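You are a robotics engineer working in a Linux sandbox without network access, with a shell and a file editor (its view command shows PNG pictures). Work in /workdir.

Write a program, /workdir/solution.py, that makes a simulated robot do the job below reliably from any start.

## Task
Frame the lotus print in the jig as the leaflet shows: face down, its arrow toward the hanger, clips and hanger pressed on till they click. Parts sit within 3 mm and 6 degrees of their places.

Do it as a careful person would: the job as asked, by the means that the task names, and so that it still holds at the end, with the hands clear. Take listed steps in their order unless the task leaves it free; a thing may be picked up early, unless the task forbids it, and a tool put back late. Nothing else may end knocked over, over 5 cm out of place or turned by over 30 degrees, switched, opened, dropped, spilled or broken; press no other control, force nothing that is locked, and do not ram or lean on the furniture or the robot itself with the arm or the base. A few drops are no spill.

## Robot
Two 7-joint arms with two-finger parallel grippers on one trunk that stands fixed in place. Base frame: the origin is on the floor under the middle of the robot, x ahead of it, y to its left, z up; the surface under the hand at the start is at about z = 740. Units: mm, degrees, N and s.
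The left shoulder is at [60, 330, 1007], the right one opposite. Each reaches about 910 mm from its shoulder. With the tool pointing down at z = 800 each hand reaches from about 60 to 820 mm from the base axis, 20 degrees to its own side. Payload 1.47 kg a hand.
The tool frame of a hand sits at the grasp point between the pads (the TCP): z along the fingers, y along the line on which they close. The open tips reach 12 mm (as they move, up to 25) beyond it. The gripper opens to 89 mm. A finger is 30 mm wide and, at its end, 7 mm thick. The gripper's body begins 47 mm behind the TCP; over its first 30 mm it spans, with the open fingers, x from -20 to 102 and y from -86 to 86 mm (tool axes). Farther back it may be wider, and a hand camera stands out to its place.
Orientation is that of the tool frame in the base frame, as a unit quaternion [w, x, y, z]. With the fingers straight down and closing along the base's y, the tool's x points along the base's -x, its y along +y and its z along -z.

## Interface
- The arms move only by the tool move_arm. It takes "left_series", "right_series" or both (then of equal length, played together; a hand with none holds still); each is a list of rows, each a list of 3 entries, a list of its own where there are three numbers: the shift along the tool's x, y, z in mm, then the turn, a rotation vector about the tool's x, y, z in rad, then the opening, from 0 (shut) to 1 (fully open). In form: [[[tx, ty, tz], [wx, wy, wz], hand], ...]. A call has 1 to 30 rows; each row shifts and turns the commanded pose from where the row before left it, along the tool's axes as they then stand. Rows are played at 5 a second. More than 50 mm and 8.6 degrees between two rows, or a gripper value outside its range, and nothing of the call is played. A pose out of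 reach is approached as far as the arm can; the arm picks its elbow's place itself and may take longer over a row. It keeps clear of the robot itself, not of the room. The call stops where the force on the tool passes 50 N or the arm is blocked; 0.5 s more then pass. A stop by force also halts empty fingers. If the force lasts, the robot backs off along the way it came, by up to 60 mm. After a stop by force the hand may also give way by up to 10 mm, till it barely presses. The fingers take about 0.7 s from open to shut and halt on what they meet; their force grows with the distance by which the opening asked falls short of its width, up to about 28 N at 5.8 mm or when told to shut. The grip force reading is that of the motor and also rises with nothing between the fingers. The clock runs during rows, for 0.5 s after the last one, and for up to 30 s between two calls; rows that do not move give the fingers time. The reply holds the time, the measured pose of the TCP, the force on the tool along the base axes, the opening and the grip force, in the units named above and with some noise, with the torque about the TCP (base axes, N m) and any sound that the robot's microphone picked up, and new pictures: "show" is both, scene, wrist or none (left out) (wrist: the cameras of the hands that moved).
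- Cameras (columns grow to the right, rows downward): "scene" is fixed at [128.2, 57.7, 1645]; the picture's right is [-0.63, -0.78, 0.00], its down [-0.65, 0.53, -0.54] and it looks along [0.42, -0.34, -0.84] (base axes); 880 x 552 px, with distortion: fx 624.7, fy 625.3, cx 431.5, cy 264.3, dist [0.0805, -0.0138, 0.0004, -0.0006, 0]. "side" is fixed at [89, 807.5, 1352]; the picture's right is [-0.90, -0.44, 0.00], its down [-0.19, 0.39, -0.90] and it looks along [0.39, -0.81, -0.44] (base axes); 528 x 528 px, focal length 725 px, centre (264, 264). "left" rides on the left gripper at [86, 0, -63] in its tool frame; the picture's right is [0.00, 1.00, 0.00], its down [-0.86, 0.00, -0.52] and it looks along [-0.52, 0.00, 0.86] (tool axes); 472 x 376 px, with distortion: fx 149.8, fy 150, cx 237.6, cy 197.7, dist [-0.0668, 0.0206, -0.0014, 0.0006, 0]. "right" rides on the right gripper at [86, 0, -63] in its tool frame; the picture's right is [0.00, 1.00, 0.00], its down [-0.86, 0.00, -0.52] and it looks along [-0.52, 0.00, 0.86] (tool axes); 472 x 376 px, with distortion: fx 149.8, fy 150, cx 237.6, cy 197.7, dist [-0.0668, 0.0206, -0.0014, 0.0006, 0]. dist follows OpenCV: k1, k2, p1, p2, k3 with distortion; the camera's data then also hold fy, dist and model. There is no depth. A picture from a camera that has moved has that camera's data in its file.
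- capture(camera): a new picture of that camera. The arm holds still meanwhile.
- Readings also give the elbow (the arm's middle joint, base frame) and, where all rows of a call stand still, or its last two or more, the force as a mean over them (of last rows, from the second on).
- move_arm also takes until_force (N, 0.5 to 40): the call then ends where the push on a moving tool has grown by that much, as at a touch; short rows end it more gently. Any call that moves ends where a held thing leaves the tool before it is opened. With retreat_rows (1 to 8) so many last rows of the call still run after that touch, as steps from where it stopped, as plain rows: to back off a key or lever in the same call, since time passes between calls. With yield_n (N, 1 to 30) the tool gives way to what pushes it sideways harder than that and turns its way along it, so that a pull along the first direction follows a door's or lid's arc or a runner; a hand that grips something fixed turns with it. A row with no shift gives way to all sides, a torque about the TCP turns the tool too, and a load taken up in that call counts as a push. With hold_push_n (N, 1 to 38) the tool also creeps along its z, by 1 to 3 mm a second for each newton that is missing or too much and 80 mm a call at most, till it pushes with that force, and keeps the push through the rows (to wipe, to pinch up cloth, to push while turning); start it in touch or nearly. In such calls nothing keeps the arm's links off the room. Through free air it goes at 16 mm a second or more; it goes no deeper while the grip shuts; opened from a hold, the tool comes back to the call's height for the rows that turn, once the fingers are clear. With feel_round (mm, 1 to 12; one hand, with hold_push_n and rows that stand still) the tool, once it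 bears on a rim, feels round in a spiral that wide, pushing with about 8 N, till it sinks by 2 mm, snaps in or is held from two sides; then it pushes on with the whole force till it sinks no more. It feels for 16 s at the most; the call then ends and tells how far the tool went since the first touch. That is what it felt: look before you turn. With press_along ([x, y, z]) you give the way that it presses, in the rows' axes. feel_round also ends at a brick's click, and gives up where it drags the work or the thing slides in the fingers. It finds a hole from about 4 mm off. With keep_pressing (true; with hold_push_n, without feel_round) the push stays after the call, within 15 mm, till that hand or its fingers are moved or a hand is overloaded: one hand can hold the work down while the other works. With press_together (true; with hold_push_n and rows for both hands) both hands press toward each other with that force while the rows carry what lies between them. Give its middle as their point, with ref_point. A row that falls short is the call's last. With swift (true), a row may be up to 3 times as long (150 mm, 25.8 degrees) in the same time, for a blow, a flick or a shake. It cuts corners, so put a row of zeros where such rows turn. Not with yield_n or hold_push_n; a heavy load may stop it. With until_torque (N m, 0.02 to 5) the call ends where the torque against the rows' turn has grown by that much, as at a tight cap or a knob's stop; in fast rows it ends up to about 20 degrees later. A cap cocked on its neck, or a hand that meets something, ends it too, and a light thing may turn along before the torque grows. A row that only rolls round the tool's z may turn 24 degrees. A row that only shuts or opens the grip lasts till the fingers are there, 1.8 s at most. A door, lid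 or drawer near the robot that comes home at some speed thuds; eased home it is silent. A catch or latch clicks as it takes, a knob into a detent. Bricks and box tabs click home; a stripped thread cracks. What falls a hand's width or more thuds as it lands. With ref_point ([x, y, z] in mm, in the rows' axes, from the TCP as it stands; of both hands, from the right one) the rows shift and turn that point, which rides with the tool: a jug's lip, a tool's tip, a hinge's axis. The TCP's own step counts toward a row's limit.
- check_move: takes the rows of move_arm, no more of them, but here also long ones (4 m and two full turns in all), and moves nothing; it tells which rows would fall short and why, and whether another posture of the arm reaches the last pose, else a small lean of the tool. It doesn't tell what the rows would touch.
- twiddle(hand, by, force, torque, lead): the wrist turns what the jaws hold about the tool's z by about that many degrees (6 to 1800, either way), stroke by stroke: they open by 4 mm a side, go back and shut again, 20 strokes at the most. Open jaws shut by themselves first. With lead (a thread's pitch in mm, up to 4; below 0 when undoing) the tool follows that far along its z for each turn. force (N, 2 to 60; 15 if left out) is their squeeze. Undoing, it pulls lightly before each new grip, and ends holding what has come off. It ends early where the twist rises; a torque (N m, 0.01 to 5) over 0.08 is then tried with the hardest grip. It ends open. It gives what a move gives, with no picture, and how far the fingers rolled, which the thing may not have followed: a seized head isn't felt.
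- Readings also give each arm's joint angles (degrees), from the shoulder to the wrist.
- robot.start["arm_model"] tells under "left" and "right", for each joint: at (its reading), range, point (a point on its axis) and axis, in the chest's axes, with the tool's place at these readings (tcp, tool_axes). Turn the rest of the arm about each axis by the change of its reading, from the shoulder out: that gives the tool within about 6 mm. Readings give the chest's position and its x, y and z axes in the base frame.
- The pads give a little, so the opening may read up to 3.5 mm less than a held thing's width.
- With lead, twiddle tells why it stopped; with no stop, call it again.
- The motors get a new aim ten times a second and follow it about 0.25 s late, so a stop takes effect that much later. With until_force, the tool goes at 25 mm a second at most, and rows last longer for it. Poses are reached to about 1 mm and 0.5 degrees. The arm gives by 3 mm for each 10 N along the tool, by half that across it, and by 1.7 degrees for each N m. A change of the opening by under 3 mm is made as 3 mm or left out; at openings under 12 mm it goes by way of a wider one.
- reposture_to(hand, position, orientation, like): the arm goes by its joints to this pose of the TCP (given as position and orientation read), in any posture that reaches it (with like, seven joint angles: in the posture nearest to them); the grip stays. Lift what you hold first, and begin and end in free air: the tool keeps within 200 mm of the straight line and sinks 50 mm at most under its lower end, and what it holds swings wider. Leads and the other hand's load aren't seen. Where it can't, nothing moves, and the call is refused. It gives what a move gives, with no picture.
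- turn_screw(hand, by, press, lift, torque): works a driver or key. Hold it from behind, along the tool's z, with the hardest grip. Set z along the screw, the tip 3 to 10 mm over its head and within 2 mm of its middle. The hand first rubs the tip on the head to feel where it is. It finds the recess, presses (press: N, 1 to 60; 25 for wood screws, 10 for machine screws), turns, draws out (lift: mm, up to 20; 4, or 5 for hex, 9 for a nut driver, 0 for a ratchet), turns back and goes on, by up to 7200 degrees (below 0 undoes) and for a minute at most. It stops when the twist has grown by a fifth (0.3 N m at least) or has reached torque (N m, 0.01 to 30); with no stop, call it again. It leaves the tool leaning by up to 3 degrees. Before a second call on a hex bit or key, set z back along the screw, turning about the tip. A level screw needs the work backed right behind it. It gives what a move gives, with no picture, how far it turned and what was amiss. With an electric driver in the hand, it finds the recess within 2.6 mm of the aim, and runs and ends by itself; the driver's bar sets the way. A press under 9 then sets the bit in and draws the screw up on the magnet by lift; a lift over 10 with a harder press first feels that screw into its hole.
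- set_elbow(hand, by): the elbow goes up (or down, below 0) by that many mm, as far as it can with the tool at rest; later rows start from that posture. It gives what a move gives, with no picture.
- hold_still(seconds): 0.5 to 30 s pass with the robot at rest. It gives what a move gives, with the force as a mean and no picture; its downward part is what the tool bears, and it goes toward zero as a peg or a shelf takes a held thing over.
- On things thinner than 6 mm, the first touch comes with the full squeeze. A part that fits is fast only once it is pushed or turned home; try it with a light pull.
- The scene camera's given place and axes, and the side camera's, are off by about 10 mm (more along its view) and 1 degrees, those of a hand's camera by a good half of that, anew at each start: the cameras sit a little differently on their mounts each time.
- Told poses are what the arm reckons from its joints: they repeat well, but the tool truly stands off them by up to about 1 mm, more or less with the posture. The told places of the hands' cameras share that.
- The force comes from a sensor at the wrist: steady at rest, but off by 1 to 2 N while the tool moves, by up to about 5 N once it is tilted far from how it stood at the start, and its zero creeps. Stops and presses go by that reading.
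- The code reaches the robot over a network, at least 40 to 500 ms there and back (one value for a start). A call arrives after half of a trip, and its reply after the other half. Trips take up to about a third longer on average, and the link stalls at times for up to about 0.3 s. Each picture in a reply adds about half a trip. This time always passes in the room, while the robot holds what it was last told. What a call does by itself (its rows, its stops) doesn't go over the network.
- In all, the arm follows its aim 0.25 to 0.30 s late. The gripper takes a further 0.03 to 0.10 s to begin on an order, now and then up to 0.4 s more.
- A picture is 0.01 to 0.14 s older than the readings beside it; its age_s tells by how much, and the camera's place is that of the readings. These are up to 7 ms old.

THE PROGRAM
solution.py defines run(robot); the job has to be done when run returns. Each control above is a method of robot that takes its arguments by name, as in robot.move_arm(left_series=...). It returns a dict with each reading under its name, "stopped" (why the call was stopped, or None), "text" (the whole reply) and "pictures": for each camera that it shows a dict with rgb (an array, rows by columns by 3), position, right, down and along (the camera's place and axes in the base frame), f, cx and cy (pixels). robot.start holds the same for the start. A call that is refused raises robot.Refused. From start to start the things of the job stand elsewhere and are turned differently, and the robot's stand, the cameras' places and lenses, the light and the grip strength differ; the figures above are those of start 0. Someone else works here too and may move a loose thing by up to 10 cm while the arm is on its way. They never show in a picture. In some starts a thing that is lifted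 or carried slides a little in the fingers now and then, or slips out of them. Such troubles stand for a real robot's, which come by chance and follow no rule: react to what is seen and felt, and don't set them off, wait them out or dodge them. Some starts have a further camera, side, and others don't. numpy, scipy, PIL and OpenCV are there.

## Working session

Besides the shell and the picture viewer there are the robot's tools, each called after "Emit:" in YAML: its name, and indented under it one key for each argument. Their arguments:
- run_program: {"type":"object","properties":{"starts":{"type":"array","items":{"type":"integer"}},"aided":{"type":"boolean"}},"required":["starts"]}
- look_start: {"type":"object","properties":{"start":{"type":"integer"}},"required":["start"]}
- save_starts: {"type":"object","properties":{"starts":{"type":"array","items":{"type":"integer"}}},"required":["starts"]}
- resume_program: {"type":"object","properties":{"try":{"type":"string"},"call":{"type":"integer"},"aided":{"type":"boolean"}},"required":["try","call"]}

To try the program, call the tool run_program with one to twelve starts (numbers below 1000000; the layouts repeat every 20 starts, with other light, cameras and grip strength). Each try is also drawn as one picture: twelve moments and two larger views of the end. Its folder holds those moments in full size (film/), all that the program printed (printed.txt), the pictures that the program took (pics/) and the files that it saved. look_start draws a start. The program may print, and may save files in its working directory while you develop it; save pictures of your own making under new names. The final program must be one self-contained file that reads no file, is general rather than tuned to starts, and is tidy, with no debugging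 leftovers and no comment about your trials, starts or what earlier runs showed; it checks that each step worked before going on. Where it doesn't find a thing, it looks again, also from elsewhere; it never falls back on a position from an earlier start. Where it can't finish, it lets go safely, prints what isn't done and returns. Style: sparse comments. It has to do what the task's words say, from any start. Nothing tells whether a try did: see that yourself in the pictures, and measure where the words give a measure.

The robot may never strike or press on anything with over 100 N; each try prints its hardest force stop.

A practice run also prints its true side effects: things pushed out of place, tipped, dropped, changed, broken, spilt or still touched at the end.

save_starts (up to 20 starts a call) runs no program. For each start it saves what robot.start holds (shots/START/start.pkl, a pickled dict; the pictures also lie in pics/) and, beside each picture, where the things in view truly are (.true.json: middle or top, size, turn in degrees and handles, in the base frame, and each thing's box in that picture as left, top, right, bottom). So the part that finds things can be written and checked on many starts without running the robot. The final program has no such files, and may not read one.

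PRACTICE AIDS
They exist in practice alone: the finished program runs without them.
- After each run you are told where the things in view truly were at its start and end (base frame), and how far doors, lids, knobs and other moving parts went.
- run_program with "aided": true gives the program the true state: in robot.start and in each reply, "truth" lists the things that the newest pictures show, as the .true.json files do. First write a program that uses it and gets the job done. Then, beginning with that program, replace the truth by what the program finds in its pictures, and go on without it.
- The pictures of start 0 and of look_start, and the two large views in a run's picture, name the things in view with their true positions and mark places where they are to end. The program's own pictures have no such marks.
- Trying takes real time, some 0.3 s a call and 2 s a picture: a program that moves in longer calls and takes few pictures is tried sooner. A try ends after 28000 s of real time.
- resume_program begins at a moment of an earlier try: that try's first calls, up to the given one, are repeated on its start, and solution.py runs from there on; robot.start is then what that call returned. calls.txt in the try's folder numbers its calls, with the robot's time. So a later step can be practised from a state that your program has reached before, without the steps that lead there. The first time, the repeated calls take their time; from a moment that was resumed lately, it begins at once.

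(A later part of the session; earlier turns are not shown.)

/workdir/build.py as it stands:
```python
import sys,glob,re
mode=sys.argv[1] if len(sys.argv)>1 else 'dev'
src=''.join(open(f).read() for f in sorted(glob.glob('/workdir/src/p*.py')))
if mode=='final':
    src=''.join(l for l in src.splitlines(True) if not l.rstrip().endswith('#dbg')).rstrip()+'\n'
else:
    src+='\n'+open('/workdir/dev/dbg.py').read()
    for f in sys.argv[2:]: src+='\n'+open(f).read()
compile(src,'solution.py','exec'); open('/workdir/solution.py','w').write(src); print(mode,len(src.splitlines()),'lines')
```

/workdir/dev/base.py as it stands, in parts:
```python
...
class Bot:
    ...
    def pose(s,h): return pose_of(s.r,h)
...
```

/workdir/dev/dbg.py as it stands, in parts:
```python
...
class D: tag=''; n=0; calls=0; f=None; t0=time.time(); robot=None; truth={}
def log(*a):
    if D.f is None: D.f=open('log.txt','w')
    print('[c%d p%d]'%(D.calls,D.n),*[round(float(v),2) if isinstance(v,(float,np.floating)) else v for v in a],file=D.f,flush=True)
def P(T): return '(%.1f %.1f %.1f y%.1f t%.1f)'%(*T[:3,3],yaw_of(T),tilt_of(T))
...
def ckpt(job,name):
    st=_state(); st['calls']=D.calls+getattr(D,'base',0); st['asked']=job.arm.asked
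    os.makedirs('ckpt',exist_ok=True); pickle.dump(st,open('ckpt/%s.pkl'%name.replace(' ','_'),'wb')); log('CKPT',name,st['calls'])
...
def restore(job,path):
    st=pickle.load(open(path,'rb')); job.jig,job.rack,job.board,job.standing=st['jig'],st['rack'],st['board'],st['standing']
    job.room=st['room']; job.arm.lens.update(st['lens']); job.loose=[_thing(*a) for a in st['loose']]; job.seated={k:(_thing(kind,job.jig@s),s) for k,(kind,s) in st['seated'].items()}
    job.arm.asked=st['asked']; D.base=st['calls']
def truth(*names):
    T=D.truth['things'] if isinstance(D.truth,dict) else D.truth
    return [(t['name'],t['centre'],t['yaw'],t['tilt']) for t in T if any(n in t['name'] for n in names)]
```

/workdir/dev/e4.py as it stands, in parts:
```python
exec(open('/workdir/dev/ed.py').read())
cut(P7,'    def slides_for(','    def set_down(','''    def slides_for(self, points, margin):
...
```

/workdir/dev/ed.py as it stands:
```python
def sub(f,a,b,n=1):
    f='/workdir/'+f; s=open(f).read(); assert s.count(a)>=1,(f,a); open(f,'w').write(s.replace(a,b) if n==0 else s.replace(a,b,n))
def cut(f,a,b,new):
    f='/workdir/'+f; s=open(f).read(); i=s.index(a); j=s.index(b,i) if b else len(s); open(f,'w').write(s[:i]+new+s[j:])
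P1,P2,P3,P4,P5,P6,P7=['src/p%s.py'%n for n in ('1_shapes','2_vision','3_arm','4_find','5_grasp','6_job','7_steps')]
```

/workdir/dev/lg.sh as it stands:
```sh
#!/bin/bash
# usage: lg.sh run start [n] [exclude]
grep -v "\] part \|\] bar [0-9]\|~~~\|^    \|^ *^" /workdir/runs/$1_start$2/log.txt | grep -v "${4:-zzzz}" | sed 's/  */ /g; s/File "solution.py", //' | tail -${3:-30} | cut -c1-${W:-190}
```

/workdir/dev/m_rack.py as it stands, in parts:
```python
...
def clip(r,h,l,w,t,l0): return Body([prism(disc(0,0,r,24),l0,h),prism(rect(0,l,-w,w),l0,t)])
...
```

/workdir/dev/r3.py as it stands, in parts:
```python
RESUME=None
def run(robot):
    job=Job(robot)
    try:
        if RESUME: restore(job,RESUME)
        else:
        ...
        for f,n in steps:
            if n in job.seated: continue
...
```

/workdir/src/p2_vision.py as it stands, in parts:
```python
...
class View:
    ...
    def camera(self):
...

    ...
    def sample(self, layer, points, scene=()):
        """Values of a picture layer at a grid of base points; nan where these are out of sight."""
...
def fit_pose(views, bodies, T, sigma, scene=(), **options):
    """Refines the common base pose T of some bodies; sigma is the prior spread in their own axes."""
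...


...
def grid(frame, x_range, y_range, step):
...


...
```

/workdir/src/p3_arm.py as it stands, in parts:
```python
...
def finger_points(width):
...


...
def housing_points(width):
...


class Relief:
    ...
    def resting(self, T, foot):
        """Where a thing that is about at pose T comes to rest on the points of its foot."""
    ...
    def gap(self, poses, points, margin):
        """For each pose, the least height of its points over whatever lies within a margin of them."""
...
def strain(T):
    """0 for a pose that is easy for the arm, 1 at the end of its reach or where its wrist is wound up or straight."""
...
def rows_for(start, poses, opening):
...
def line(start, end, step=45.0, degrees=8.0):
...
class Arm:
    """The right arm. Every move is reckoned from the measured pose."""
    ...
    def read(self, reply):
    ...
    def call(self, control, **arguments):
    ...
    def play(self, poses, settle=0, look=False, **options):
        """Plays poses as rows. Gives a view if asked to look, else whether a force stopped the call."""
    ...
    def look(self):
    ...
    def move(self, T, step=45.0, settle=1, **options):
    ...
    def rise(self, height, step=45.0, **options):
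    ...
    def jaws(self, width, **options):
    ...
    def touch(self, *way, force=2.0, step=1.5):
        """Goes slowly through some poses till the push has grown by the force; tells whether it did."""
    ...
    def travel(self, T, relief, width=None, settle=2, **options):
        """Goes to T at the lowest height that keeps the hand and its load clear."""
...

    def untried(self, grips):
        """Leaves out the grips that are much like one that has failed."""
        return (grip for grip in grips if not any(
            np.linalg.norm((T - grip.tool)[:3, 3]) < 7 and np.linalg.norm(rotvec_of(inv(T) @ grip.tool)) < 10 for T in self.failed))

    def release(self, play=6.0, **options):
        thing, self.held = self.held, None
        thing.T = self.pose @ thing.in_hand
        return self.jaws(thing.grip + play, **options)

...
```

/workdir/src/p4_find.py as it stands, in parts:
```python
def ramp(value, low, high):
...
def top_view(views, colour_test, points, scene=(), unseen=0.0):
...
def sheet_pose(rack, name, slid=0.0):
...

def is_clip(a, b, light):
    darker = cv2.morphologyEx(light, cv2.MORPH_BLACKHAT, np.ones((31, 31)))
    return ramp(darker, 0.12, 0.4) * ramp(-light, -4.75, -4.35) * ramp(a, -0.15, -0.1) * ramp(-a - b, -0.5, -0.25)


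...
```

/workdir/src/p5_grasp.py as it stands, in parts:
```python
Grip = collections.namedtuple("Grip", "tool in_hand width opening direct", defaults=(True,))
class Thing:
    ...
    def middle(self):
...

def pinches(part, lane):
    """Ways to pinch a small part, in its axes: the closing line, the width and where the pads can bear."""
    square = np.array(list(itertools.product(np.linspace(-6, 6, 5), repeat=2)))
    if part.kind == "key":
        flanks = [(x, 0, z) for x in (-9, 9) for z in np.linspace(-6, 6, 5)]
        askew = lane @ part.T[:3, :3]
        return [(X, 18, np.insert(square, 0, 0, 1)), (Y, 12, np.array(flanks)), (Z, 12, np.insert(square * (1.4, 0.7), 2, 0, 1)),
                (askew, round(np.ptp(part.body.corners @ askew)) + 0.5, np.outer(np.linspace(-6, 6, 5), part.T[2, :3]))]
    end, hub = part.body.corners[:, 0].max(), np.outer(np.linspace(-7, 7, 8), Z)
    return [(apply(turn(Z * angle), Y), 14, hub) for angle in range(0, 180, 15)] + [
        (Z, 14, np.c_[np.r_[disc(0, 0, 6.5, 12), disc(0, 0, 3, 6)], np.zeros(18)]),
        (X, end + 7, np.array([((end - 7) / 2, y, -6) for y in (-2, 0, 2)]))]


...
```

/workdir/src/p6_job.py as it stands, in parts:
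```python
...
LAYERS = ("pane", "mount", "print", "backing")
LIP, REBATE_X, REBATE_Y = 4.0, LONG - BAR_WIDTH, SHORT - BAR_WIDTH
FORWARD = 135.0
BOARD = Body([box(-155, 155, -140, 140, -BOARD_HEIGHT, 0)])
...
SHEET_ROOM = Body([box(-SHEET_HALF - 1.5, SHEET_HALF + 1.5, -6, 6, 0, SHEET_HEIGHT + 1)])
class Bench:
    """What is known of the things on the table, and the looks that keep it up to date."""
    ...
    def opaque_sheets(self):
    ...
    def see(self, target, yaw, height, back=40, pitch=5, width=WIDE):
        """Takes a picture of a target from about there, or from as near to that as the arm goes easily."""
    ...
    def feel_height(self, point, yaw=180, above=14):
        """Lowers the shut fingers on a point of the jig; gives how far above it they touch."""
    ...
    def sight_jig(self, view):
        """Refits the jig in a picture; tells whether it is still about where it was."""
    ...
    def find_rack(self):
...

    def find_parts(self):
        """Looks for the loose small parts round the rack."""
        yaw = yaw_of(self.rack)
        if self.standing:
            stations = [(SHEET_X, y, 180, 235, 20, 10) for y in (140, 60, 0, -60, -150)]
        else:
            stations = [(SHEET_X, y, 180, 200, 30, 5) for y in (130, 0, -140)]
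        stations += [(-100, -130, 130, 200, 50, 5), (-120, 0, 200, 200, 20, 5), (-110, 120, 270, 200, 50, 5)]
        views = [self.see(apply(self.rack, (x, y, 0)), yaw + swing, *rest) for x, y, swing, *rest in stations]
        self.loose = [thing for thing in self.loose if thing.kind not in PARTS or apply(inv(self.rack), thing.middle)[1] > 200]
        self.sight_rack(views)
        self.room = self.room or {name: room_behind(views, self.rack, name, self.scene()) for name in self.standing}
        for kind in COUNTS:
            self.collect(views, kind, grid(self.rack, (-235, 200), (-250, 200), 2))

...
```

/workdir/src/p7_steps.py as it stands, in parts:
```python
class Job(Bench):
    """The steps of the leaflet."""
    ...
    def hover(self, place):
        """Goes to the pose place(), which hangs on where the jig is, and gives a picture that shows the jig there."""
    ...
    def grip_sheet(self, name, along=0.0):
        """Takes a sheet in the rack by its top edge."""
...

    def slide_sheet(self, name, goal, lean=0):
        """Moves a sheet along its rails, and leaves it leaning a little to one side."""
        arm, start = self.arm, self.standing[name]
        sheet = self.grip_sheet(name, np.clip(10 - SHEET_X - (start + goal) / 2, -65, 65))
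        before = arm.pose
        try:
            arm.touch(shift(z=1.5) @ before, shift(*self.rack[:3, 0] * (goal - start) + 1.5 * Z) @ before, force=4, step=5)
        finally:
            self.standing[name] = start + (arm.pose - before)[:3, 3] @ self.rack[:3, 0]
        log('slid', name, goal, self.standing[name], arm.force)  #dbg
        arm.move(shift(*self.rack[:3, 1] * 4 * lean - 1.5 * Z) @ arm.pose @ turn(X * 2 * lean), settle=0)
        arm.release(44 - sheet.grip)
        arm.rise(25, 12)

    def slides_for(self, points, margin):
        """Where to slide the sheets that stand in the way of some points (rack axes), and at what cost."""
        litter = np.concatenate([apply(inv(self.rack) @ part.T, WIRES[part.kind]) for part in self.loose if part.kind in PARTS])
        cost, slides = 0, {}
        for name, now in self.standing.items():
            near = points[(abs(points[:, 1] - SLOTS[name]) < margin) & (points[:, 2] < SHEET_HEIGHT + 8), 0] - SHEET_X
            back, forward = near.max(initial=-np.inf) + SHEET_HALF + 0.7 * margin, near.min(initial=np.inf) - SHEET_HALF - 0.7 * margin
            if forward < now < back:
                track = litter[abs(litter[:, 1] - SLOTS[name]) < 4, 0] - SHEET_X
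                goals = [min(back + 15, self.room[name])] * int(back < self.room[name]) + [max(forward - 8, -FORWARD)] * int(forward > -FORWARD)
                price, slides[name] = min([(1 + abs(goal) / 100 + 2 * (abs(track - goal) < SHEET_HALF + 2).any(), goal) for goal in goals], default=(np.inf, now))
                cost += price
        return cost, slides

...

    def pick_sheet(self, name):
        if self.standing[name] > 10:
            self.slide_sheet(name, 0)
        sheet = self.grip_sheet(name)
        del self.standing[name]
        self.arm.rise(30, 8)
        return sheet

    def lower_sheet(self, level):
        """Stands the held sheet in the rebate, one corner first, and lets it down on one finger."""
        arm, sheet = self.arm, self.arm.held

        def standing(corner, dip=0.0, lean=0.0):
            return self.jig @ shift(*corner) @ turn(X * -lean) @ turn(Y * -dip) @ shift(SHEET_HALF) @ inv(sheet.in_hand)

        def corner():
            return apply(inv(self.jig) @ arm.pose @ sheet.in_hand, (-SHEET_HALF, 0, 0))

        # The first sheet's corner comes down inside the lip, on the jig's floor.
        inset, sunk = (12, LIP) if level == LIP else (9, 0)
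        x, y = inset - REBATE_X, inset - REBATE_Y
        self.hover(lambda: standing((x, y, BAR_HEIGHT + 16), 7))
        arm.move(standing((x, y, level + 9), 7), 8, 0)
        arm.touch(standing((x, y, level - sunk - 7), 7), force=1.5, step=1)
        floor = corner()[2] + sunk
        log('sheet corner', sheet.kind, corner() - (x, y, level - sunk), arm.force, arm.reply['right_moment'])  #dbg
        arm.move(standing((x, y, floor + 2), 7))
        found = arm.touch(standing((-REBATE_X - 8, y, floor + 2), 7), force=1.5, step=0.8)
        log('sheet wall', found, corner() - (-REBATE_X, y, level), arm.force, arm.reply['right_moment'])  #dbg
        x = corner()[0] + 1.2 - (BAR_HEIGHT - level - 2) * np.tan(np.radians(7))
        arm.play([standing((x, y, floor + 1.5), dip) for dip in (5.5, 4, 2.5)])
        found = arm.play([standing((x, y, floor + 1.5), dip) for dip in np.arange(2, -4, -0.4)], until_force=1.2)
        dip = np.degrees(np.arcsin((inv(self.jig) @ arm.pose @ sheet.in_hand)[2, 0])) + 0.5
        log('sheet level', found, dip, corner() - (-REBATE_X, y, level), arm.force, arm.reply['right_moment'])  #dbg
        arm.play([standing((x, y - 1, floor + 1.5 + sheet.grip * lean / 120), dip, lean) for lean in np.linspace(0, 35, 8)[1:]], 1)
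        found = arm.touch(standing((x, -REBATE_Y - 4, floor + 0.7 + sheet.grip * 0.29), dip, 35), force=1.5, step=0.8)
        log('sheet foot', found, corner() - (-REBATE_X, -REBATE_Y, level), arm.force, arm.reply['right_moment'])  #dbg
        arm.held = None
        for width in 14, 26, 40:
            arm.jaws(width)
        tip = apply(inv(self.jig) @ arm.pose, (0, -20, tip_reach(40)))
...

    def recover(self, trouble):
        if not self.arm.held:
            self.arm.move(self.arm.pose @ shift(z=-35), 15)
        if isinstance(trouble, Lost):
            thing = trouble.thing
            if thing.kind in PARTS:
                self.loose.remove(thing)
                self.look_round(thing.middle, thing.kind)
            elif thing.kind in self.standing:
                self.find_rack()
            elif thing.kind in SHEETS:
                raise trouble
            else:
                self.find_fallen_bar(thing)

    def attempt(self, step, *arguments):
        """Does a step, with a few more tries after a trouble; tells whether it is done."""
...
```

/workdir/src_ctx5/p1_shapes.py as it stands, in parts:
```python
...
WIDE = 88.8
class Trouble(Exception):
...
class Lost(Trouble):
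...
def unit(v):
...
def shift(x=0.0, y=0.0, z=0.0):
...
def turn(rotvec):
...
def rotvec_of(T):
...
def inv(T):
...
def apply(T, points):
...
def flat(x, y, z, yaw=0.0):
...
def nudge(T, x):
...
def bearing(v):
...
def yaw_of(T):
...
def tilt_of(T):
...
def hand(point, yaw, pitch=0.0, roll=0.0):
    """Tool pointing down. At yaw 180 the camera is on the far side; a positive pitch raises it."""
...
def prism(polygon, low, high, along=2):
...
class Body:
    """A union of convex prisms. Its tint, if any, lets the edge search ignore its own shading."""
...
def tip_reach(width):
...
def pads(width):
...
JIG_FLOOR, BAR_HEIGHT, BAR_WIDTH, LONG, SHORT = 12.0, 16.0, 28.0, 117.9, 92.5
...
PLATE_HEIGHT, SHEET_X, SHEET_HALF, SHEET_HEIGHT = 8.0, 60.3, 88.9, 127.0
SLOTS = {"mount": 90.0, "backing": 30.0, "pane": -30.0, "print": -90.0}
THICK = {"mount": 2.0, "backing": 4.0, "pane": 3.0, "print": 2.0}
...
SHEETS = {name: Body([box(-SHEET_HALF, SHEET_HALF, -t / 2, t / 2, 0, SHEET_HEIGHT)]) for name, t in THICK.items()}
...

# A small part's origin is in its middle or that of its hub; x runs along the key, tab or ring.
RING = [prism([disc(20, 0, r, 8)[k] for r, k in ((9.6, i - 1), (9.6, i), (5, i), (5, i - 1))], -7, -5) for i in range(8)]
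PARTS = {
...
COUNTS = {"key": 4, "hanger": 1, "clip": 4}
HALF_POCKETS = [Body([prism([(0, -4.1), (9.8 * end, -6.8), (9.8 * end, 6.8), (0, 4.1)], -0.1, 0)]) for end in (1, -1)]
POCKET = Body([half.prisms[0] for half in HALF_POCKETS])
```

```bash
cd /workdir && cp -r src src_ctx6 && python3 - <<'E'
exec(open('dev/ed.py').read())
sub(P1,'''
# A small part's origin''','''

def lying(name):
    """A sheet's pose, face down, in axes that have their origin under its middle."""
    return shift(0, -SHEET_HEIGHT / 2, THICK[name] / 2) @ turn(X * -90)


# A sheet's face is toward its y. The frames on its edges have z outward.
SHEET_MIDDLE = shift(z=SHEET_HEIGHT / 2)
SHEET_FLIPS = [SHEET_MIDDLE @ turn(axis * 180) @ inv(SHEET_MIDDLE) for axis in (0 * X, X, Y, Z)]
SHEET_EDGES = [(SHEET_MIDDLE @ turn(Y * 90 * k) @ shift(z=reach), half)
               for k, (reach, half) in enumerate([(SHEET_HEIGHT / 2, SHEET_HALF), (SHEET_HALF, SHEET_HEIGHT / 2)] * 2)]

# A small part's origin''')
sub(P1,'''HALF_POCKETS = [Body([prism([(0, -4.1), (9.8 * end, -6.8), (9.8 * end, 6.8), (0, 4.1)], -0.1, 0)]) for end in (1, -1)]
POCKET = Body([half.prisms[0] for half in HALF_POCKETS])''','''POCKET = Body([prism([(0, -4.1), (9.8 * end, -6.8), (9.8 * end, 6.8), (0, 4.1)], -0.1, 0) for end in (1, -1)])''')
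sub(P4,'''def is_clip(a, b, light):''','''SHEET_LOOKS = {"pane": ((150, 170, 180), 0.38), "mount": ((200, 200, 170), 1), "print": ((210, 218, 218), 1), "backing": ((172, 146, 102), 1)}


def sheet_evidence(views, name, poses, reach, scene):
    """For each pose of a sheet, how well the colours on the two sides of its edges, a reach from them, tell of it."""
    rim = np.array([apply(E, [(x, 0, side * reach) for side in (-1, 1)]) for E, half in SHEET_EDGES for x in np.arange(9 - half, half - 8, 10)])
    points = rim.reshape(-1, 3) @ np.swapaxes(poses[:, :3, :3], 1, 2) + poses[:, None, :3, 3]
    colour, cover = SHEET_LOOKS[name]

    def differ(first, second):
        ratios = np.log((first + 6) / (second + 6))
        return np.sqrt((np.diff(ratios) ** 2).sum(-1) + (0.2 * ratios.mean(-1)) ** 2)

    total = 0
    for view in views:
        seen = view.sample(cv2.GaussianBlur(view.image, (0, 0), 0.7), points, scene)
        inner, outer = seen[:, ::2], seen[:, 1::2]
        gain = np.minimum(differ(inner, outer), 0.2) - differ(inner, cover * np.array(colour) + (1 - cover) * outer)
        total += np.nan_to_num(np.clip(gain / 0.08, -0.5, 1)).mean(1)
    return total / len(views)


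def find_sheet(views, name, starts, scene):
    """Pose of a sheet that is near one of many poses, or None."""
    random, poses = np.random.default_rng(0), np.array(starts)
    poses = poses[np.argsort(-sheet_evidence(views, name, poses, 7, scene))[:50]]
    for reach in 7, 6, 5, 4, 4, 3, 3:
        steps = random.normal(0, reach, (40, 6)) * (0.45, 0.3, 0.45, 0.3, 0.25, 0.2) * (np.arange(40) > 0)[:, None]
        tries = poses[:, None] @ np.array([nudge(SHEET_MIDDLE, step) @ inv(SHEET_MIDDLE) for step in steps])
        scores = sheet_evidence(views, name, tries.reshape(-1, 4, 4), reach, scene).reshape(len(poses), -1)
        poses = tries[np.arange(len(poses)), scores.argmax(1)]
    fits = [fit_pose(views, [SHEETS[name]], T, [2, 2, 2, 1.5, 1.5, 1.5], scene, radii=(2, 1.5, 1.2), spacing=4)[0] for T in poses[np.argsort(-scores.max(1))[:5]]]
    scores = sheet_evidence(views, name, np.array(fits), 3, scene)
    log('sheet fits', name, scores, [P(T @ inv(lying(name))) for T in fits[:3]])  #dbg
    return fits[scores.argmax()] if scores.max() > 0.15 else None


def shows_arrow(views, T, scene=()):
    """Whether the print, at pose T, shows its arrow where that belongs."""
    points = grid(T @ inv(lying("print")) @ shift(z=THICK["print"]), (22, 60, ), (-4, 1), 2)
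    behind = [view for view in views if apply(inv(T), view.camera[:3, 3])[1] < -25]
    return bool(behind) and top_view(behind, lambda a, b, light: ramp(a, 0.4, 0.6) * ramp(b, -0.25, -0.15), points, scene).mean() > 0.5


def is_clip(a, b, light):'''.replace('(22, 60, )','(22, 60)'))
sub(P5,'''def pinches(part, lane):''','''def sheet_grips(sheet, relief, can_lay):
    """Yields the face grips, best first, of a sheet that lies or leans anyhow; each with the lift that turns it to the pads."""
    thick, options = THICK[sheet.kind], []
    for (E, half), (other, _) in zip(SHEET_EDGES, SHEET_EDGES[2:] + SHEET_EDGES[:2]):
        edge = sheet.T @ E
        up = np.copysign(1, edge[2, 1])
        for along, yaw, bite, angle, clear in itertools.product(np.arange(-4, 5) * (half - 24) / 4, (0, 180), (13, 9), range(0, 46, 9), (11, 5, 2.5)):
            T = edge @ shift(along) @ turn(X * -up * angle) @ hand((0, up * (13 - clear - thick / 2), tip_reach(26) - bite), yaw)
            in_hand = inv(E @ hand((along, 0, tip_reach(thick) - bite), yaw))
            if tilt_of(T) > 116:
                risen = sheet.T @ other @ turn(X * up * angle) @ inv(other) @ inv(in_hand)
                cost = angle / 9 + abs(along) / 25 + 9 / clear + (13 - bite) / 2 + 2 * (half < 70) + max(130 - tilt_of(T), 0) / 5
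                options.append((cost + 4 * strain(T), Grip(T, in_hand, thick, 26), risen))
    for _, grip, risen in sorted(options, key=lambda item: item[0]):
        way = [grip.tool @ shift(z=-back) for back in (0, 12, 30)]
        if (strain(grip.tool) < 1 and relief.gap(way, finger_points(26), 2).min() > 1.5
                and relief.gap(way, housing_points(26), 4).min() > 4 and can_lay(grip.in_hand)):
            yield grip, risen


def edge_push(sheet, E, half, distance, relief):
    """Start and end of a push of the shut fingers on an edge of a lying sheet, or None."""
    edge = sheet.T @ E
    way = unit(-edge[:3, 2] * (1, 1, 0))
    for along, flip in itertools.product((0, 0.35, -0.35, 0.6, -0.6), (90, -90)):
        point = apply(edge, (along * half, 0, 0))
        T = hand(point - 13 * way + Z * (tip_reach(0) - 5), bearing(way) + flip)
        poses = [shift(*way * step) @ T for step in np.arange(0, distance + 7, 3)]
        lift = max(-relief.gap(poses, finger_points(0), 1).min(), 0)
        if lift < 5.5 + THICK[sheet.kind] / 4 and strain(T) < 0.8 and relief.gap(poses, housing_points(0), 4).min() + lift > 4:
            return shift(z=lift) @ T, shift(*way * (distance + 6) + lift * Z) @ T
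    return None


def pinches(part, lane):''')
sub(P6,'''    def find_parts(self):''','''    def find_sheet(self, sheet):
        """Looks for a sheet round the place where it was last: lying, leaning or back in its slot."""
        name, level = sheet.kind, self.rack[2, 3]
        self.standing.pop(name, None)
        self.seated.pop(name, None)
        self.loose = [thing for thing in self.loose if thing is not sheet] + [sheet]
        yaw, ground, foot = bearing(sheet.T[:, 0]), self.ground(), grid(shift(), (-88, 89), (-63, 64), 6).reshape(-1, 3)
        for swing, spread in (0, 1), (35, 1.6), (-35, 2.4):
            views = [self.see(np.r_[sheet.middle[:2], level] + y * Y, 180 + swing + y / 4, 270, 50, 10) for y in (-110, 0, 110)]
            self.sight_jig(views[2])
            places = grid(shift(*sheet.middle[:2]), (-30 * spread, 31 * spread), (-70 * spread, 71 * spread), 10).reshape(-1, 3)
            starts = [ground.resting(flat(*place, yaw + 7 * spread * k), foot) @ lying(name) for place in places for k in range(-3, 4)]
            starts += [flat(*place + level * Z, yaw_of(self.rack)) @ turn(X * lean) for place in places for lean in range(-40, 41, 8)]
            T = find_sheet(views, name, starts, self.opaque_sheets())
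            if T is not None:
                break
        else:
            raise Lost(sheet, "is not to be found")
        turned = [T @ flip for flip in SHEET_FLIPS if name == "print" and shows_arrow(views, T @ flip)]
        sheet.T = turned[0] if turned else T @ SHEET_FLIPS[int(name == "print" and T[2, 1] < 0 and tilt_of(T) > 45)]
        slid = inv(sheet_pose(self.rack, name)) @ T
        log('sheet found', name, P(inv(self.jig) @ sheet.T @ inv(lying(name))), P(slid), len(turned))  #dbg
        if tilt_of(slid) < 9 and abs(slid[1:3, 3]).max() < 6:
            self.loose.remove(sheet)
            self.standing[name] = slid[0, 3]

    def find_parts(self):''')
cut(P7,'    def slide_sheet(self','    def slides_for','''    def draw_sheet(self, name, goal, along, lift):
        """Takes a sheet in the rack and draws it along between its rails."""
        arm, start = self.arm, self.standing[name]
        sheet = self.grip_sheet(name, along)
        before = arm.pose
        try:
            arm.touch(shift(z=lift) @ before, shift(*self.rack[:3, 0] * (goal - start) + lift * Z) @ before, force=4, step=5)
        finally:
            self.standing[name] = start + (arm.pose - before)[:3, 3] @ self.rack[:3, 0]
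        log('slid', name, goal, self.standing[name], arm.force)  #dbg
        return sheet

    def slide_sheet(self, name, goal, lean=0):
        """Moves a sheet along its rails, and leaves it leaning a little to one side."""
        arm = self.arm
        sheet = self.draw_sheet(name, goal, np.clip(10 - SHEET_X - (self.standing[name] + goal) / 2, -65, 65), 1.5)
        arm.move(shift(*self.rack[:3, 1] * 4 * lean - 1.5 * Z) @ arm.pose @ turn(X * 2 * lean), settle=0)
        arm.release(44 - sheet.grip)
        arm.rise(25, 12)

''')
cut(P7,'    def pick_sheet(self','    def recover(self','''    def pick_sheet(self, name):
        """Takes a sheet out of the rack, low and leaning toward the jig, round the front of those in between."""
        arm, between = self.arm, [other for other in self.standing if SLOTS[other] > SLOTS[name]]
        flip = self.sight_print() if name == "print" else np.eye(4)
        for other in between:
            if self.standing[other] < self.room[other] - 8:
                self.slide_sheet(other, self.room[other])
        goal = min([-10] + [self.standing[other] - 2 * SHEET_HALF - 14 for other in between])
        sheet = self.draw_sheet(name, goal, -30, 15)
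        slid = self.standing.pop(name)
        grip, sheet.in_hand = inv(sheet.in_hand), sheet.in_hand @ flip
        way = [sheet_pose(self.rack, name, slid) @ shift(0, y, z) @ turn(X * -lean) @ grip for y, z, lean in ((0, 26, 5), (10, 32, LEAN))]
        arm.play(line(arm.pose, way[0], 8) + line(*way, 15))
        if between and slid < goal + 4:
            arm.move(shift(*self.rack[:3, 1] * (SLOTS["mount"] + 10 - SLOTS[name])) @ way[1], 35, 0)

    def sight_print(self):
        """How the print in the rack is turned from face toward the jig and arrow away from the robot."""
        T = sheet_pose(self.rack, "print", self.standing["print"])
        for side in -100, 70, -140:
            views = [self.see(apply(T, (0, side, 0)), 180, 220, 50, 10)]
            for flip, lean in itertools.product(SHEET_FLIPS, (0, 4, -4)):
                if shows_arrow(views, T @ turn(X * lean) @ flip):
                    return flip
        raise Trouble("the print's arrow is not to be seen")

    def landing(self, name, in_hand):
        """The jig's axes, turned so that a sheet's held edge ends toward y; the sheet's half sizes and its tool pose from its foot's corner."""
        tool = lying(name) @ inv(in_hand)
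        quarters = round((bearing(-tool[:3, 2]) - 90) / 90)
        size = np.roll([SHEET_HALF, SHEET_HEIGHT / 2], quarters)
        return turn(Z * 90 * quarters), size, inv(turn(Z * 90 * quarters) @ shift(*-size, THICK[name] / 2) @ turn(X * -90)) @ tool

    def lower_sheet(self, level):
        """Stands the held sheet aslant in the rebate, one corner first, and lets it down on one finger."""
        arm, sheet = self.arm, self.arm.held
        turned, size, grip = self.landing(sheet.kind, sheet.in_hand)
        (wall_x, wall_y), upright = size + 1, np.cos(np.radians(LEAN))
        dip = np.degrees(np.arcsin(21 / (2 * size[0] - 12) / upright))

        def standing(x, y, z, dip):
            return self.jig @ turned @ shift(x, y, z) @ turn(X * -LEAN) @ turn(Y * -dip) @ grip

        def corner():
            return inv(self.jig @ turned) @ arm.pose @ inv(grip)

        # The first sheet's corner comes down inside the lip, on the jig's floor.
        inset, sunk = (13, LIP) if level == LIP else (10, 0)
        x, y = inset - wall_x, inset - wall_y
        self.hover(lambda: standing(x, y, BAR_HEIGHT + 16, dip))
        arm.move(standing(x, y, level + 11, dip), 8, 0)
        arm.touch(standing(x, y, level - sunk - 8, dip), force=1.5, step=1)
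        floor = corner()[2, 3] + sunk
        log('sheet corner', sheet.kind, corner()[:3, 3] - (x, y, level - sunk), arm.force, arm.reply['right_moment'])  #dbg
        arm.move(standing(x, y, floor + 2, dip))
        found = arm.touch(standing(-wall_x - 9, y, floor + 2, dip), force=1.5, step=0.8)
        log('sheet wall', found, corner()[:3, 3] - (-wall_x, y, level), arm.force, arm.reply['right_moment'])  #dbg
        x = corner()[0, 3] + 1.2 - (BAR_HEIGHT - level - 2) / upright * np.tan(np.radians(dip))
        arm.play([standing(x, y, floor + 1.5, angle) for angle in np.linspace(dip, 3.5, 4)[1:]])
        found = arm.play([standing(x, y, floor + 1.5, angle) for angle in np.arange(3, -6, -0.45)], until_force=1.2)
        dip = np.degrees(np.arcsin(corner()[2, 0] / upright)) + 0.6
        log('sheet level', found, dip, corner()[:3, 3] - (-wall_x, y, level), arm.force, arm.reply['right_moment'])  #dbg
        arm.move(standing(x, y, floor + 1.5, dip))
        found = arm.touch(standing(x, -wall_y - 6, floor + 1, dip), force=1.5, step=0.8)
        log('sheet foot', found, corner()[:3, 3] - (-wall_x, -wall_y, level), arm.force, arm.reply['right_moment'])  #dbg
        arm.held = None
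        for width in 14, 26, 40:
            arm.jaws(width)
        frame, radius = self.jig @ turned, 2 * size[1] - 15
        tip = min(apply(inv(frame) @ arm.pose, [(0, side * 20, tip_reach(40)) for side in (1, -1)]), key=lambda point: point[2])
        angles = np.linspace(np.arctan2(tip[2] - level, tip[1] + wall_y), np.arcsin((BAR_HEIGHT + 6.5 - level) / radius), 9)[1:]
        way = [(tip[0], radius * np.cos(a) - wall_y, level + radius * np.sin(a)) for a in angles]
        way += [(tip[0], y, way[-1][2]) for y in np.linspace(way[-1][1], wall_y + 12, 9)[1:]]
        arm.play([shift(*frame[:3, :3] @ (point - tip)) @ arm.pose for point in way], 1)
        arm.rise(30)
        self.seated[sheet.kind] = sheet, shift(z=level) @ lying(sheet.kind)

    def sheet_grip(self, sheet, relief):
        """A way to take a fallen sheet from which it can be laid, or None."""

        def can_lay(in_hand):
            turned, size, grip = self.landing(sheet.kind, in_hand)
            return strain(self.jig @ turned @ shift(*-size, BAR_HEIGHT) @ turn(X * -LEAN) @ grip) < 1

        return next((pair for pair in sheet_grips(sheet, relief, can_lay) if self.arm.is_new(pair[0].tool)), None)

    def scoop_sheet(self, sheet, grip, risen):
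        """Puts one finger under a fallen sheet's edge, lifts that till the sheet lies along the pads, and shuts them."""
        arm = self.arm
        arm.travel(grip.tool @ shift(z=-30), self.relief(), grip.opening)
        arm.failed.append(grip.tool)
        if arm.touch(grip.tool, force=2.5, step=2) and np.linalg.norm((arm.pose - grip.tool)[:3, 3]) > 3:
            raise Lost(sheet, "has something in its way")
        arm.jaws(0)
        log('scoop shut', arm.width, arm.force, arm.reply['right_moment'])  #dbg
        arm.move(risen, 6, 2)
        log('scooped', arm.width, arm.force, arm.reply['right_moment'])  #dbg
        if not grip.width / 3 < arm.width < grip.width + 2:
            arm.jaws(grip.opening)
            raise Lost(sheet, "was missed by the fingers")
        arm.failed.pop()
        self.loose.remove(sheet)
        arm.held, sheet.grip, sheet.in_hand = sheet, grip.width, grip.in_hand
        arm.rise(30, 10)

    def sheet_pushes(self, sheet, relief):
        """Yields pushes, best first, that bring a fallen sheet into the rebate, or else an edge of it over a gap."""
        ground, foot, options = self.ground(), grid(shift(), (-88, 89), (-63, 64), 3.5).reshape(-1, 3), []
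        level = sheet.T @ inv(lying(sheet.kind))
        level = level @ turn(X * 180 * (level[2, 2] < 0))
        off = inv(self.jig) @ sheet.T @ inv(lying(sheet.kind))
        for E, half in SHEET_EDGES:
            way = unit(-(sheet.T @ E)[:3, 2] * (1, 1, 0))
            if abs(off[:2, 3]).max() < 40 and abs(yaw_of(off)) < 15 and off[2, 2] > 0:
                excess = (self.jig[:3, 3] - sheet.middle) @ way + half * abs(off[1, 0])
                options += [(-excess / 100, E, half, excess + 3)] * int(excess > 0.3)
            before = ground.resting(level, foot)
            for distance in range(4, 90, 4):
                T = ground.resting(shift(*way * distance) @ level, foot)
                if T[2, 3] > before[2, 3] + 1.8 or self.is_in_way(T, foot):
                    break
                moved, before = Thing(sheet.kind, sheet.body, T @ inv(level) @ sheet.T), T
                if distance % 12 == 0 and self.sheet_grip(moved, relief):
                    options.append((distance, E, half, distance + 3))
                    break
        for _, E, half, distance in sorted(options, key=lambda item: item[0]):
            push = edge_push(sheet, E, half, distance, relief)
            if push and self.arm.is_new(push[0], 2):
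                yield push

    def is_in_way(self, T, points):
        """Whether a standing sheet is in the way of some points."""
        return any(SHEET_ROOM.distance(sheet_pose(self.rack, name, slid), apply(T, points) + 3 * Z).min() < 0 for name, slid in self.standing.items())

    def push_sheet(self, start, end):
        arm = self.arm
        arm.travel(shift(z=20) @ start, self.relief(), 0)
        arm.failed.append(start)
        arm.touch(shift(z=-1) @ start, force=1.5, step=1.2)
        above = shift(z=arm.pose[2, 3] - start[2, 3] + 0.4)
        if above[2, 3] < 2.5:
            arm.touch(above @ start, above @ end, force=4, step=2)
        log('pushed sheet', P(start), above[2, 3], (arm.pose - end)[:3, 3], arm.force)  #dbg
        arm.move(shift(*2 * unit((start - end)[:3, 3])) @ arm.pose, settle=0)
        arm.rise(30, 10)

    def regain_sheet(self, sheet, level):
        """Gets a fallen sheet back into the hand, unless it can be pushed into the rebate."""
        seat = shift(z=level) @ lying(sheet.kind)
        for _ in range(6):
            if sheet not in self.loose:
                return
            off = apply(inv(self.jig) @ sheet.T, sheet.body.corners) - apply(seat, sheet.body.corners)
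            if abs(off).max() < 4.5 and off[:, 2].max() < 3.5:
                self.loose.remove(sheet)
                self.seated[sheet.kind] = sheet, seat
                return
            relief = self.relief(sheet)
            grip = self.sheet_grip(sheet, relief)
            log('fallen sheet', off.mean(0), grip and (P(grip[0].tool), P(grip[1]), inv(grip[0].in_hand)[:3, 3]))  #dbg
            if grip:
                return self.scoop_sheet(sheet, *grip)
            push = next(self.sheet_pushes(sheet, relief), None)
            if push is None:
                break
            self.push_sheet(*push)
            sheet.T = shift(*(self.arm.pose - push[0])[:2, 3] * 0.8) @ sheet.T
            self.find_sheet(sheet)
        raise Lost(sheet, "cannot be taken up again")

    def lay_sheet(self, name):
        level = LIP + sum(THICK[layer] for layer in LAYERS[:LAYERS.index(name)])
        for sheet in [thing for thing in self.loose if thing.kind == name]:
            self.regain_sheet(sheet, level)
        if name in self.standing:
            self.pick_sheet(name)
        if self.arm.held:
            self.lower_sheet(level)
        sheet, seat = self.seated[name]
        view = self.see(self.jig[:3, 3], 180, 200, 0, 0, 0)
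        self.sight_jig(view)
        sheet.T, top = self.jig @ seat, level + THICK[name]
        there = sheet_evidence([view], name, np.array([sheet.T]), 4, ())[0]
        heights = [self.feel_height((end * (REBATE_X - 24), end * (REBATE_Y - 11), top), above=BAR_HEIGHT + 14 - top) for end in (1, -1)]
        log('sheet heights', name, np.array(heights), there, name == "print" and shows_arrow([view], sheet.T))  #dbg
        if max(heights) > 2.5 or min(heights) < -2.2 or name == "print" and not shows_arrow([view], sheet.T):
            raise Lost(sheet, "does not lie flat in the rebate")

''')
sub(P7,'''            elif thing.kind in self.standing:
                self.find_rack()
            elif thing.kind in SHEETS:
                raise trouble
''','''            elif thing.kind in SHEETS:
                self.find_sheet(thing)
''')
cut(P3,'    def untried(self','    def release','''    def is_new(self, tool, reach=7):
        """Whether a tool pose is unlike those that have failed."""
        return not any(np.linalg.norm((T - tool)[:3, 3]) < reach and np.linalg.norm(rotvec_of(inv(T) @ tool)) < 10 for T in self.failed)

    def untried(self, grips):
        return (grip for grip in grips if self.is_new(grip.tool))

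''')
sub(P6,"FORWARD = 135.0","FORWARD, LEAN = 135.0, 35.0")
E
python3 build.py dev dev/r3.py; grep -n "pane\|clip\|hanger" runs/012_start24/log.txt | grep -i "found\|room" | cut -c1-300; grep -h room runs/012_*/log.txt | head
```

```text
dev 2175 lines
17:[c21 p18] found [('long bar', '(494.7 175.4 746.5 y-8.1 t0.0)'), ('long bar', '(476.2 44.4 746.5 y-8.1 t0.0)'), ('plain short bar', '(466.7 -21.1 746.5 y-8.3 t0.0)'), ('pinned short bar', '(485.5 109.6 746.5 y-8.0 t0.0)'), ('key', '(370.8 -330.1 747.4 y164.6 t0.0)'), ('key', '(388.7 -542.1 754.4 
18:[c21 p18] room {'mount': np.float64(109.79999999999998), 'backing': np.float64(109.79999999999998), 'pane': np.float64(93.79999999999998), 'print': np.float64(91.79999999999998)}
[c21 p18] room {'mount': np.float64(71.79999999999998), 'backing': np.float64(109.79999999999998), 'pane': np.float64(89.79999999999998), 'print': np.float64(89.79999999999998)}
[c21 p18] room {'mount': np.float64(109.79999999999998), 'backing': np.float64(109.79999999999998), 'pane': np.float64(93.79999999999998), 'print': np.float64(91.79999999999998)}
[c22 p20] room {'mount': np.float64(79.79999999999998), 'backing': np.float64(109.79999999999998), 'pane': np.float64(93.79999999999998), 'print': np.float64(91.79999999999998)}
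[c20 p18] room {'mount': np.float64(83.79999999999998), 'backing': np.float64(109.79999999999998), 'pane': np.float64(81.79999999999998), 'print': np.float64(81.79999999999998)}
[c21 p18] room {'mount': np.float64(93.79999999999998), 'backing': np.float64(109.79999999999998), 'pane': np.float64(91.79999999999998), 'print': np.float64(91.79999999999998)}
[c20 p18] room {'mount': np.float64(67.79999999999998), 'backing': np.float64(109.79999999999998), 'pane': np.float64(79.79999999999998), 'print': np.float64(77.79999999999998)}
```

```bash
cd /workdir && sed -i "s/job.room=st\['room'\];/job.room={k:min(v,88) for k,v in st['room'].items()};/" dev/dbg.py && cat > dev/drop.py <<'E'
DROPS={}
_play3=Arm.play
def _play4(self,poses,settle=0,look=False,**o):
    poses=list(poses); h=self.held; j=D.job
    if h and DROPS.get(h.kind) and h.kind not in j.standing and poses:
        ys=[(inv(j.rack)@T@h.in_hand)[1,3] for T in poses]
        k=next((i for i,y in enumerate(ys) if y>DROPS[h.kind][0]),None)
        if k is not None:
            DROPS[h.kind].pop(0); o.pop('until_force',None)
            rows=rows_for(self.pose,poses[:k+3]+poses[:k+3][-1:]*2,0.0)
            for r in rows[k:]: r[2]=(h.grip+9)/WIDE
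            self.held=None; self.call('move_arm',right_series=rows[:30],**o); self.asked=0; _play3(self,[],1)
            h.T=self.pose@h.in_hand; log('DROPPED',h.kind,P(inv(j.rack)@h.T))
            raise Lost(h,'was dropped')
    return _play3(self,poses,settle,look,**o)
Arm.play=_play4
_fs=Bench.find_sheet
def _fs2(self,sheet):
    try: _fs(self,sheet)
    finally:
        if D.truth: log('TRUTH',truth(sheet.kind if sheet.kind!='pane' else 'pane'),'mine',sheet.middle)
Bench.find_sheet=_fs2
E
cat > dev/r7.py <<'E'
RESUME='/workdir/runs/012_start24/ckpt/pane.pkl'
DROPS.update(pane=[20,150],mount=[],print=[],backing=[])
def run(robot):
    job=Job(robot)
    try:
        restore(job,RESUME)
        for n in LAYERS[:2]:
            ckpt(job,n)
            if not job.attempt(job.lay_sheet,n): break
    except Exception as e:
        log(traceback.format_exc()); print(repr(e))
    job.arm.held=None; job.arm.look(); job.arm.rise(80,look=True)
    log('real',time.time()-D.t0)
E
python3 build.py dev dev/drop.py dev/r7.py; ls runs/012_start24/ckpt
```

```text
dev 2193 lines
backing.pkl
far_bar.pkl
far_left_clip.pkl
far_left_key.pkl
far_right_clip.pkl
far_right_key.pkl
hanger.pkl
left_bar.pkl
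mount.pkl
near_bar.pkl
near_left_clip.pkl
near_left_key.pkl
near_right_clip.pkl
near_right_key.pkl
pane.pkl
print.pkl
right_bar.pkl
```

Emit:
resume_program:
  try: "012_start24"
  call: 151
  aided: true

```text
start 24: the program ran to its end; ended at 573 s after 101 calls; force stops 1, the hardest at 56 N; side effects: none; picture: runs/017_start24/film.png
truly, at the start (base frame, mm): green framing jig middle [508.0, -190.0, 750.0], turned -90.0 degrees; long frame bar middle [497.0, 191.0, 756.0], turned -8.0 degrees; pinned short frame bar middle [488.0, 126.0, 756.0], turned -8.0 degrees; long frame bar middle [478.0, 61.0, 756.0], turned -8.0 degrees; plain short frame bar middle [469.0, -5.0, 754.0], turned -8.0 degrees; clear pane middle [568.0, -497.0, 812.0], turned 90.0 degrees; cream window mount middle [568.0, -377.0, 811.0], turned 90.0 degrees; lotus print middle [568.0, -557.0, 811.0], turned 90.0 degrees; brown backing board middle [568.0, -435.0, 811.0], turned 175.0 degrees; red dovetail key middle [354.0, -377.0, 754.0], turned 135.0 degrees; red dovetail key middle [371.0, -331.0, 746.0], turned -16.0 degrees; red dovetail key middle [452.0, -331.0, 746.0], turned -175.0 degrees; red dovetail key middle [388.0, -543.0, 754.0], turned 11.0 degrees; black frame clip middle [354.0, -418.0, 755.0], turned -156.0 degrees; black frame clip middle [576.0, -408.0, 755.0], turned 84.0 degrees; black frame clip middle [448.0, -468.0, 755.0], turned -159.0 degrees
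truly, at the end (base frame, mm): green framing jig middle [508.0, -190.0, 750.0], turned -90.0 degrees; long frame bar middle [508.0, -113.0, 762.0], turned -180.0 degrees; pinned short frame bar middle [610.0, -189.0, 762.0], turned 90.0 degrees; long frame bar middle [509.0, -266.0, 762.0], turned 0.0 degrees; plain short frame bar middle [406.0, -189.0, 760.0], turned -90.0 degrees; clear pane middle [507.0, -191.0, 757.0], turned -90.0 degrees; cream window mount middle [508.0, -191.0, 760.0], turned -90.0 degrees; lotus print middle [568.0, -557.0, 811.0], turned 90.0 degrees; brown backing board middle [656.0, -435.0, 811.0], turned 179.0 degrees; red dovetail key middle [613.0, -110.0, 762.0], turned -46.0 degrees; red dovetail key middle [404.0, -269.0, 762.0], turned -45.0 degrees; red dovetail key middle [613.0, -268.0, 762.0], turned 49.0 degrees; red dovetail key middle [404.0, -111.0, 762.0], turned 42.0 degrees; black frame clip middle [354.0, -418.0, 755.0], turned -156.0 degrees; black frame clip middle [576.0, -408.0, 755.0], turned 84.0 degrees; black frame clip middle [435.0, -495.0, 754.0], turned 111.0 degrees
pane the pane was dropped
pane the pane was dropped
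pane the pane was missed by the fingers
```

```bash
cd /workdir; W=260 dev/lg.sh 017 24 70 "\] jig \|\] rack \|File\|Traceback"; grep -n "STOP" runs/017_start24/moves.txt | grep -v "changed by as much" | cut -c1-330
```

```text
[c0 p0] CKPT pane 151
[c4 p1] take mount 2.0 2.0 [-0.07 -0.03 0.14] [ 0.2 -0.6 0.7]
[c5 p1] slid mount 88 88.0 [-0.1 -0.8 0.4]
[c12 p2] take backing 4.0 4.3 [-0.32 -0.54 0.3 ] [-0.2 0.1 0.5]
[c13 p2] slid backing 88 88.0 [-0.3 -0.1 0. ]
[c20 p3] take pane 3.0 2.9 [-0.27 -0.58 -0.16] [-0.2 -0.1 0.6]
[c21 p3] slid pane -103.8 -102.89 [ 0.1 -0.2 -0.2]
[c24 p3] DROPPED pane (-42.4 109.6 32.2 y-0.0 t35.0)
<run_path>.Lost: the pane was dropped

[c28 p6] sheet fits pane [0.68 0.36 0.45 0.19 0.31] ['(466.7 -409.8 767.7 y-0.3 t11.7)', '(470.2 -366.6 752.6 y0.2 t7.5)', '(465.6 -408.4 768.9 y-7.8 t12.8)']
[c28 p6] sheet found pane (-42.1 -221.0 14.6 y-0.4 t11.7) (-103.0 20.9 21.3 y-0.4 t91.0) 0
[c28 p6] TRUTH [('clear pane', [466.0, -413.0, 766.0], -93.0, 10)] mine [ 466.36 -409.82 769.18]
[c28 p6] fallen sheet [ -42.37 -220.95 10.54] ('(512.0 -342.5 790.6 y179.7 t132.8)', '(494.5 -373.7 874.4 y179.7 t132.8)', array([ 48.68, 0. , 138.59]))
[c31 p6] scoop shut 7.6 [0.1 0.4 1.4] [-0.19, 0.07, 0.0]
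[c32 p6] scooped 2.9 [ 0. 0.5 -1.4] [-0.07, -0.05, -0.02]
[c35 p6] DROPPED pane (11.1 232.5 119.4 y5.1 t35.9)
<run_path>.Lost: the pane was dropped

[c40 p9] sheet fits pane [0.38 0.45 0.38 0.46 0.38] ['(495.6 -277.3 758.8 y0.3 t2.0)', '(495.5 -280.6 761.1 y0.3 t7.1)', '(495.6 -277.3 758.8 y0.3 t2.1)']
[c40 p9] sheet found pane (-13.6 -92.0 8.1 y0.5 t7.3) (-72.6 150.3 5.6 y0.4 t82.7) 0
[c40 p9] TRUTH [('clear pane', [494.0, -287.0, 768.0], -90.0, 17)] mine [ 495.5 -280.94 762.72]
[c40 p9] fallen sheet [-13.57 -92.23 4.09] ('(495.1 -210.8 786.5 y-179.5 t133.3)', '(495.9 -240.2 852.4 y-179.5 t133.3)', array([ 0. , 0. , 142.59]))
[c43 p9] scoop shut 0.0 [-0.3 0.3 0.9] [-0.04, -0.04, 0.02]
[c44 p9] scooped 0.0 [-0.4 0.4 0. ] [-0.06, -0.05, 0.05]
<run_path>.Lost: the pane was missed by the fingers

[c49 p12] sheet fits pane [0.73 0.73 0.73 0.73 0.73] ['(494.8 -293.8 764.8 y0.1 t16.3)', '(494.8 -293.8 764.8 y0.1 t16.4)', '(494.8 -293.8 764.8 y0.1 t16.3)']
[c49 p12] sheet found pane (-14.4 -104.6 11.7 y-0.1 t16.3) (-73.6 139.0 -0.6 y-0.0 t73.7) 0
[c49 p12] TRUTH [('clear pane', [495.0, -295.0, 766.0], -90.0, 16)] mine [ 494.81 -294.19 766.24]
[c49 p12] fallen sheet [ -14.38 -105.03 7.61] ('(494.5 -224.9 792.6 y-179.9 t133.3)', '(494.1 -254.3 843.5 y-179.9 t133.3)', array([ 0. , 0. , 138.59]))
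[c52 p12] scoop shut 7.9 [-0.3 -0.7 3.7] [-0.31, 0.04, 0.11]
[c53 p12] scooped 3.2 [-0.6 -0.5 0.8] [-0.16, -0.05, 0.08]
[c57 p13] sheet corner pane [ 0.03 -0.05 1.06] [ 0.2 0.5 -0.1] [-0.02, 0.02, 0.0]
[c59 p13] sheet wall True [2.1 0.13 3.03] [ 1.1 0.3 -0.7] [0.04, -0.13, 0.07]
[c61 p13] sheet level True 0.37 [1.43 0.1 3.27] [-0.3 0.1 -0.1] [0.05, -0.07, 0.03]
[c63 p13] sheet foot True [1.38 2.09 1.79] [-0.3 0.2 0.3] [0.0, -0.11, 0.05]
[c73 p14] sheet heights pane [-0.19 -0.28] 0.8 False
[c73 p14] CKPT mount 224
[c78 p15] take mount 2.0 2.0 [-0.31 -0.09 -0.16] [-0.2 -0.5 0.4]
[c79 p15] slid mount -10 -10.09 [ 0. -0.4 0.3]
[c83 p16] sheet corner mount [-0.22 1.01 0.44] [0.3 0.3 0. ] [-0.05, 0.0, -0.01]
[c85 p16] sheet wall True [ 0.49 -0.52 1.78] [ 1.7 -0.2 -0.3] [-0.02, -0.18, 0.13]
[c87 p16] sheet level True 0.09 [-0.13 0.87 1.95] [-0.4 -0.1 0.7] [0.04, -0.08, 0.02]
[c89 p16] sheet foot True [-0.49 2.05 1.71] [ 0.1 -0.1 0.2] [-0.04, -0.14, 0.08]
[c99 p17] sheet heights mount [-1.39 -1.28] 0.8 False
[c101 p19] real 686.79
```

```bash
cd /workdir; W=220 dev/lg.sh 012 10 25 "\] jig \|\] rack \|File\|Traceback\|dab\|push"; grep "\] part clip" runs/012_start10/log.txt | tail -6; grep -A17 "^start 10\b\|^== *10\b\|^10\b" v/all_truth.txt | grep -i "clip\|jig\|rack" | cut -c1-120
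```

```text
[c497 p104] start clip [-0.45 -0.75 2.59] [ 0.8 -0.2 1. ] [0.01, 0.16, 0.03]
[c499 p104] start clip [ 0.16 -0.51 2.29] [ 1.1 -0.2 0.7] [0.05, 0.13, 0.03]
[c505 p105] pressed near left clip 3.69 1.1 [-1.1 8.7 29.4] False
[c507 p106] seated near left clip [-0.85 -1.02 0.04] [-0.01 0.03 -0.13] 0.64 80.0
[c507 p106] CKPT far right clip 507
[c509 p108] pinch clip (385.8 -524.7 754.9 y161.8 t0.0) (14, 22, True) -93.0 [ 0. -0. 0.] [ 0. 0. 24.06]
[c510 p109] last look clip 1.17 414.79
[c512 p109] take clip 14 14.0 [-0.24 0.02 -0.17] [ 1.2 -0.3 0.1]
[c514 p110] in hand clip [-1.88 -0.26 0.69 0.08 3.02 0.17] [0.84] [49.]
[c514 p110] seat clip [-0.66 1.49 0. ] 0.01 0.86 14.0
[c516 p110] start clip [ 0.05 -0.47 1.76] [ 1. -0.2 0.2] [0.05, 0.16, 0.02]
[c522 p111] pressed far right clip 0.06 -1.84 [-15. -3.5 31.7] False
[c524 p112] seated far right clip [-0.78 1.64 -0.01] [-0.02 0.16 0.62] 0.64 80.0
[c524 p112] CKPT far left clip 524
<run_path>.Trouble: no clip can be reached

<run_path>.Trouble: no clip can be reached

<run_path>.Trouble: no clip can be reached

<run_path>.Trouble: no clip can be reached

<run_path>.Trouble: no clip can be reached

[c562 p144] real 2183.45
[c509 p108] part clip (385.8 -524.7 754.9 y161.8 t0.0) [1.25 1.25]
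[c530 p118] part clip (486.0 -322.6 743.6 y156.7 t89.2) [1.23 1.39 1.26 1.  ]
[c538 p124] part clip (485.7 -322.8 743.7 y156.0 t89.4) [0.99 1.47 1.2  1.09]
[c545 p130] part clip (486.0 -322.7 744.0 y156.4 t89.4) [1.04 1.44 1.24 0.95]
[c552 p136] part clip (485.8 -322.7 744.0 y156.1 t89.3) [0.92 1.43 1.23 1.05]
[c560 p142] part clip (486.0 -322.7 744.0 y156.8 t89.3) [1.07 1.41 1.25 1.05]
```

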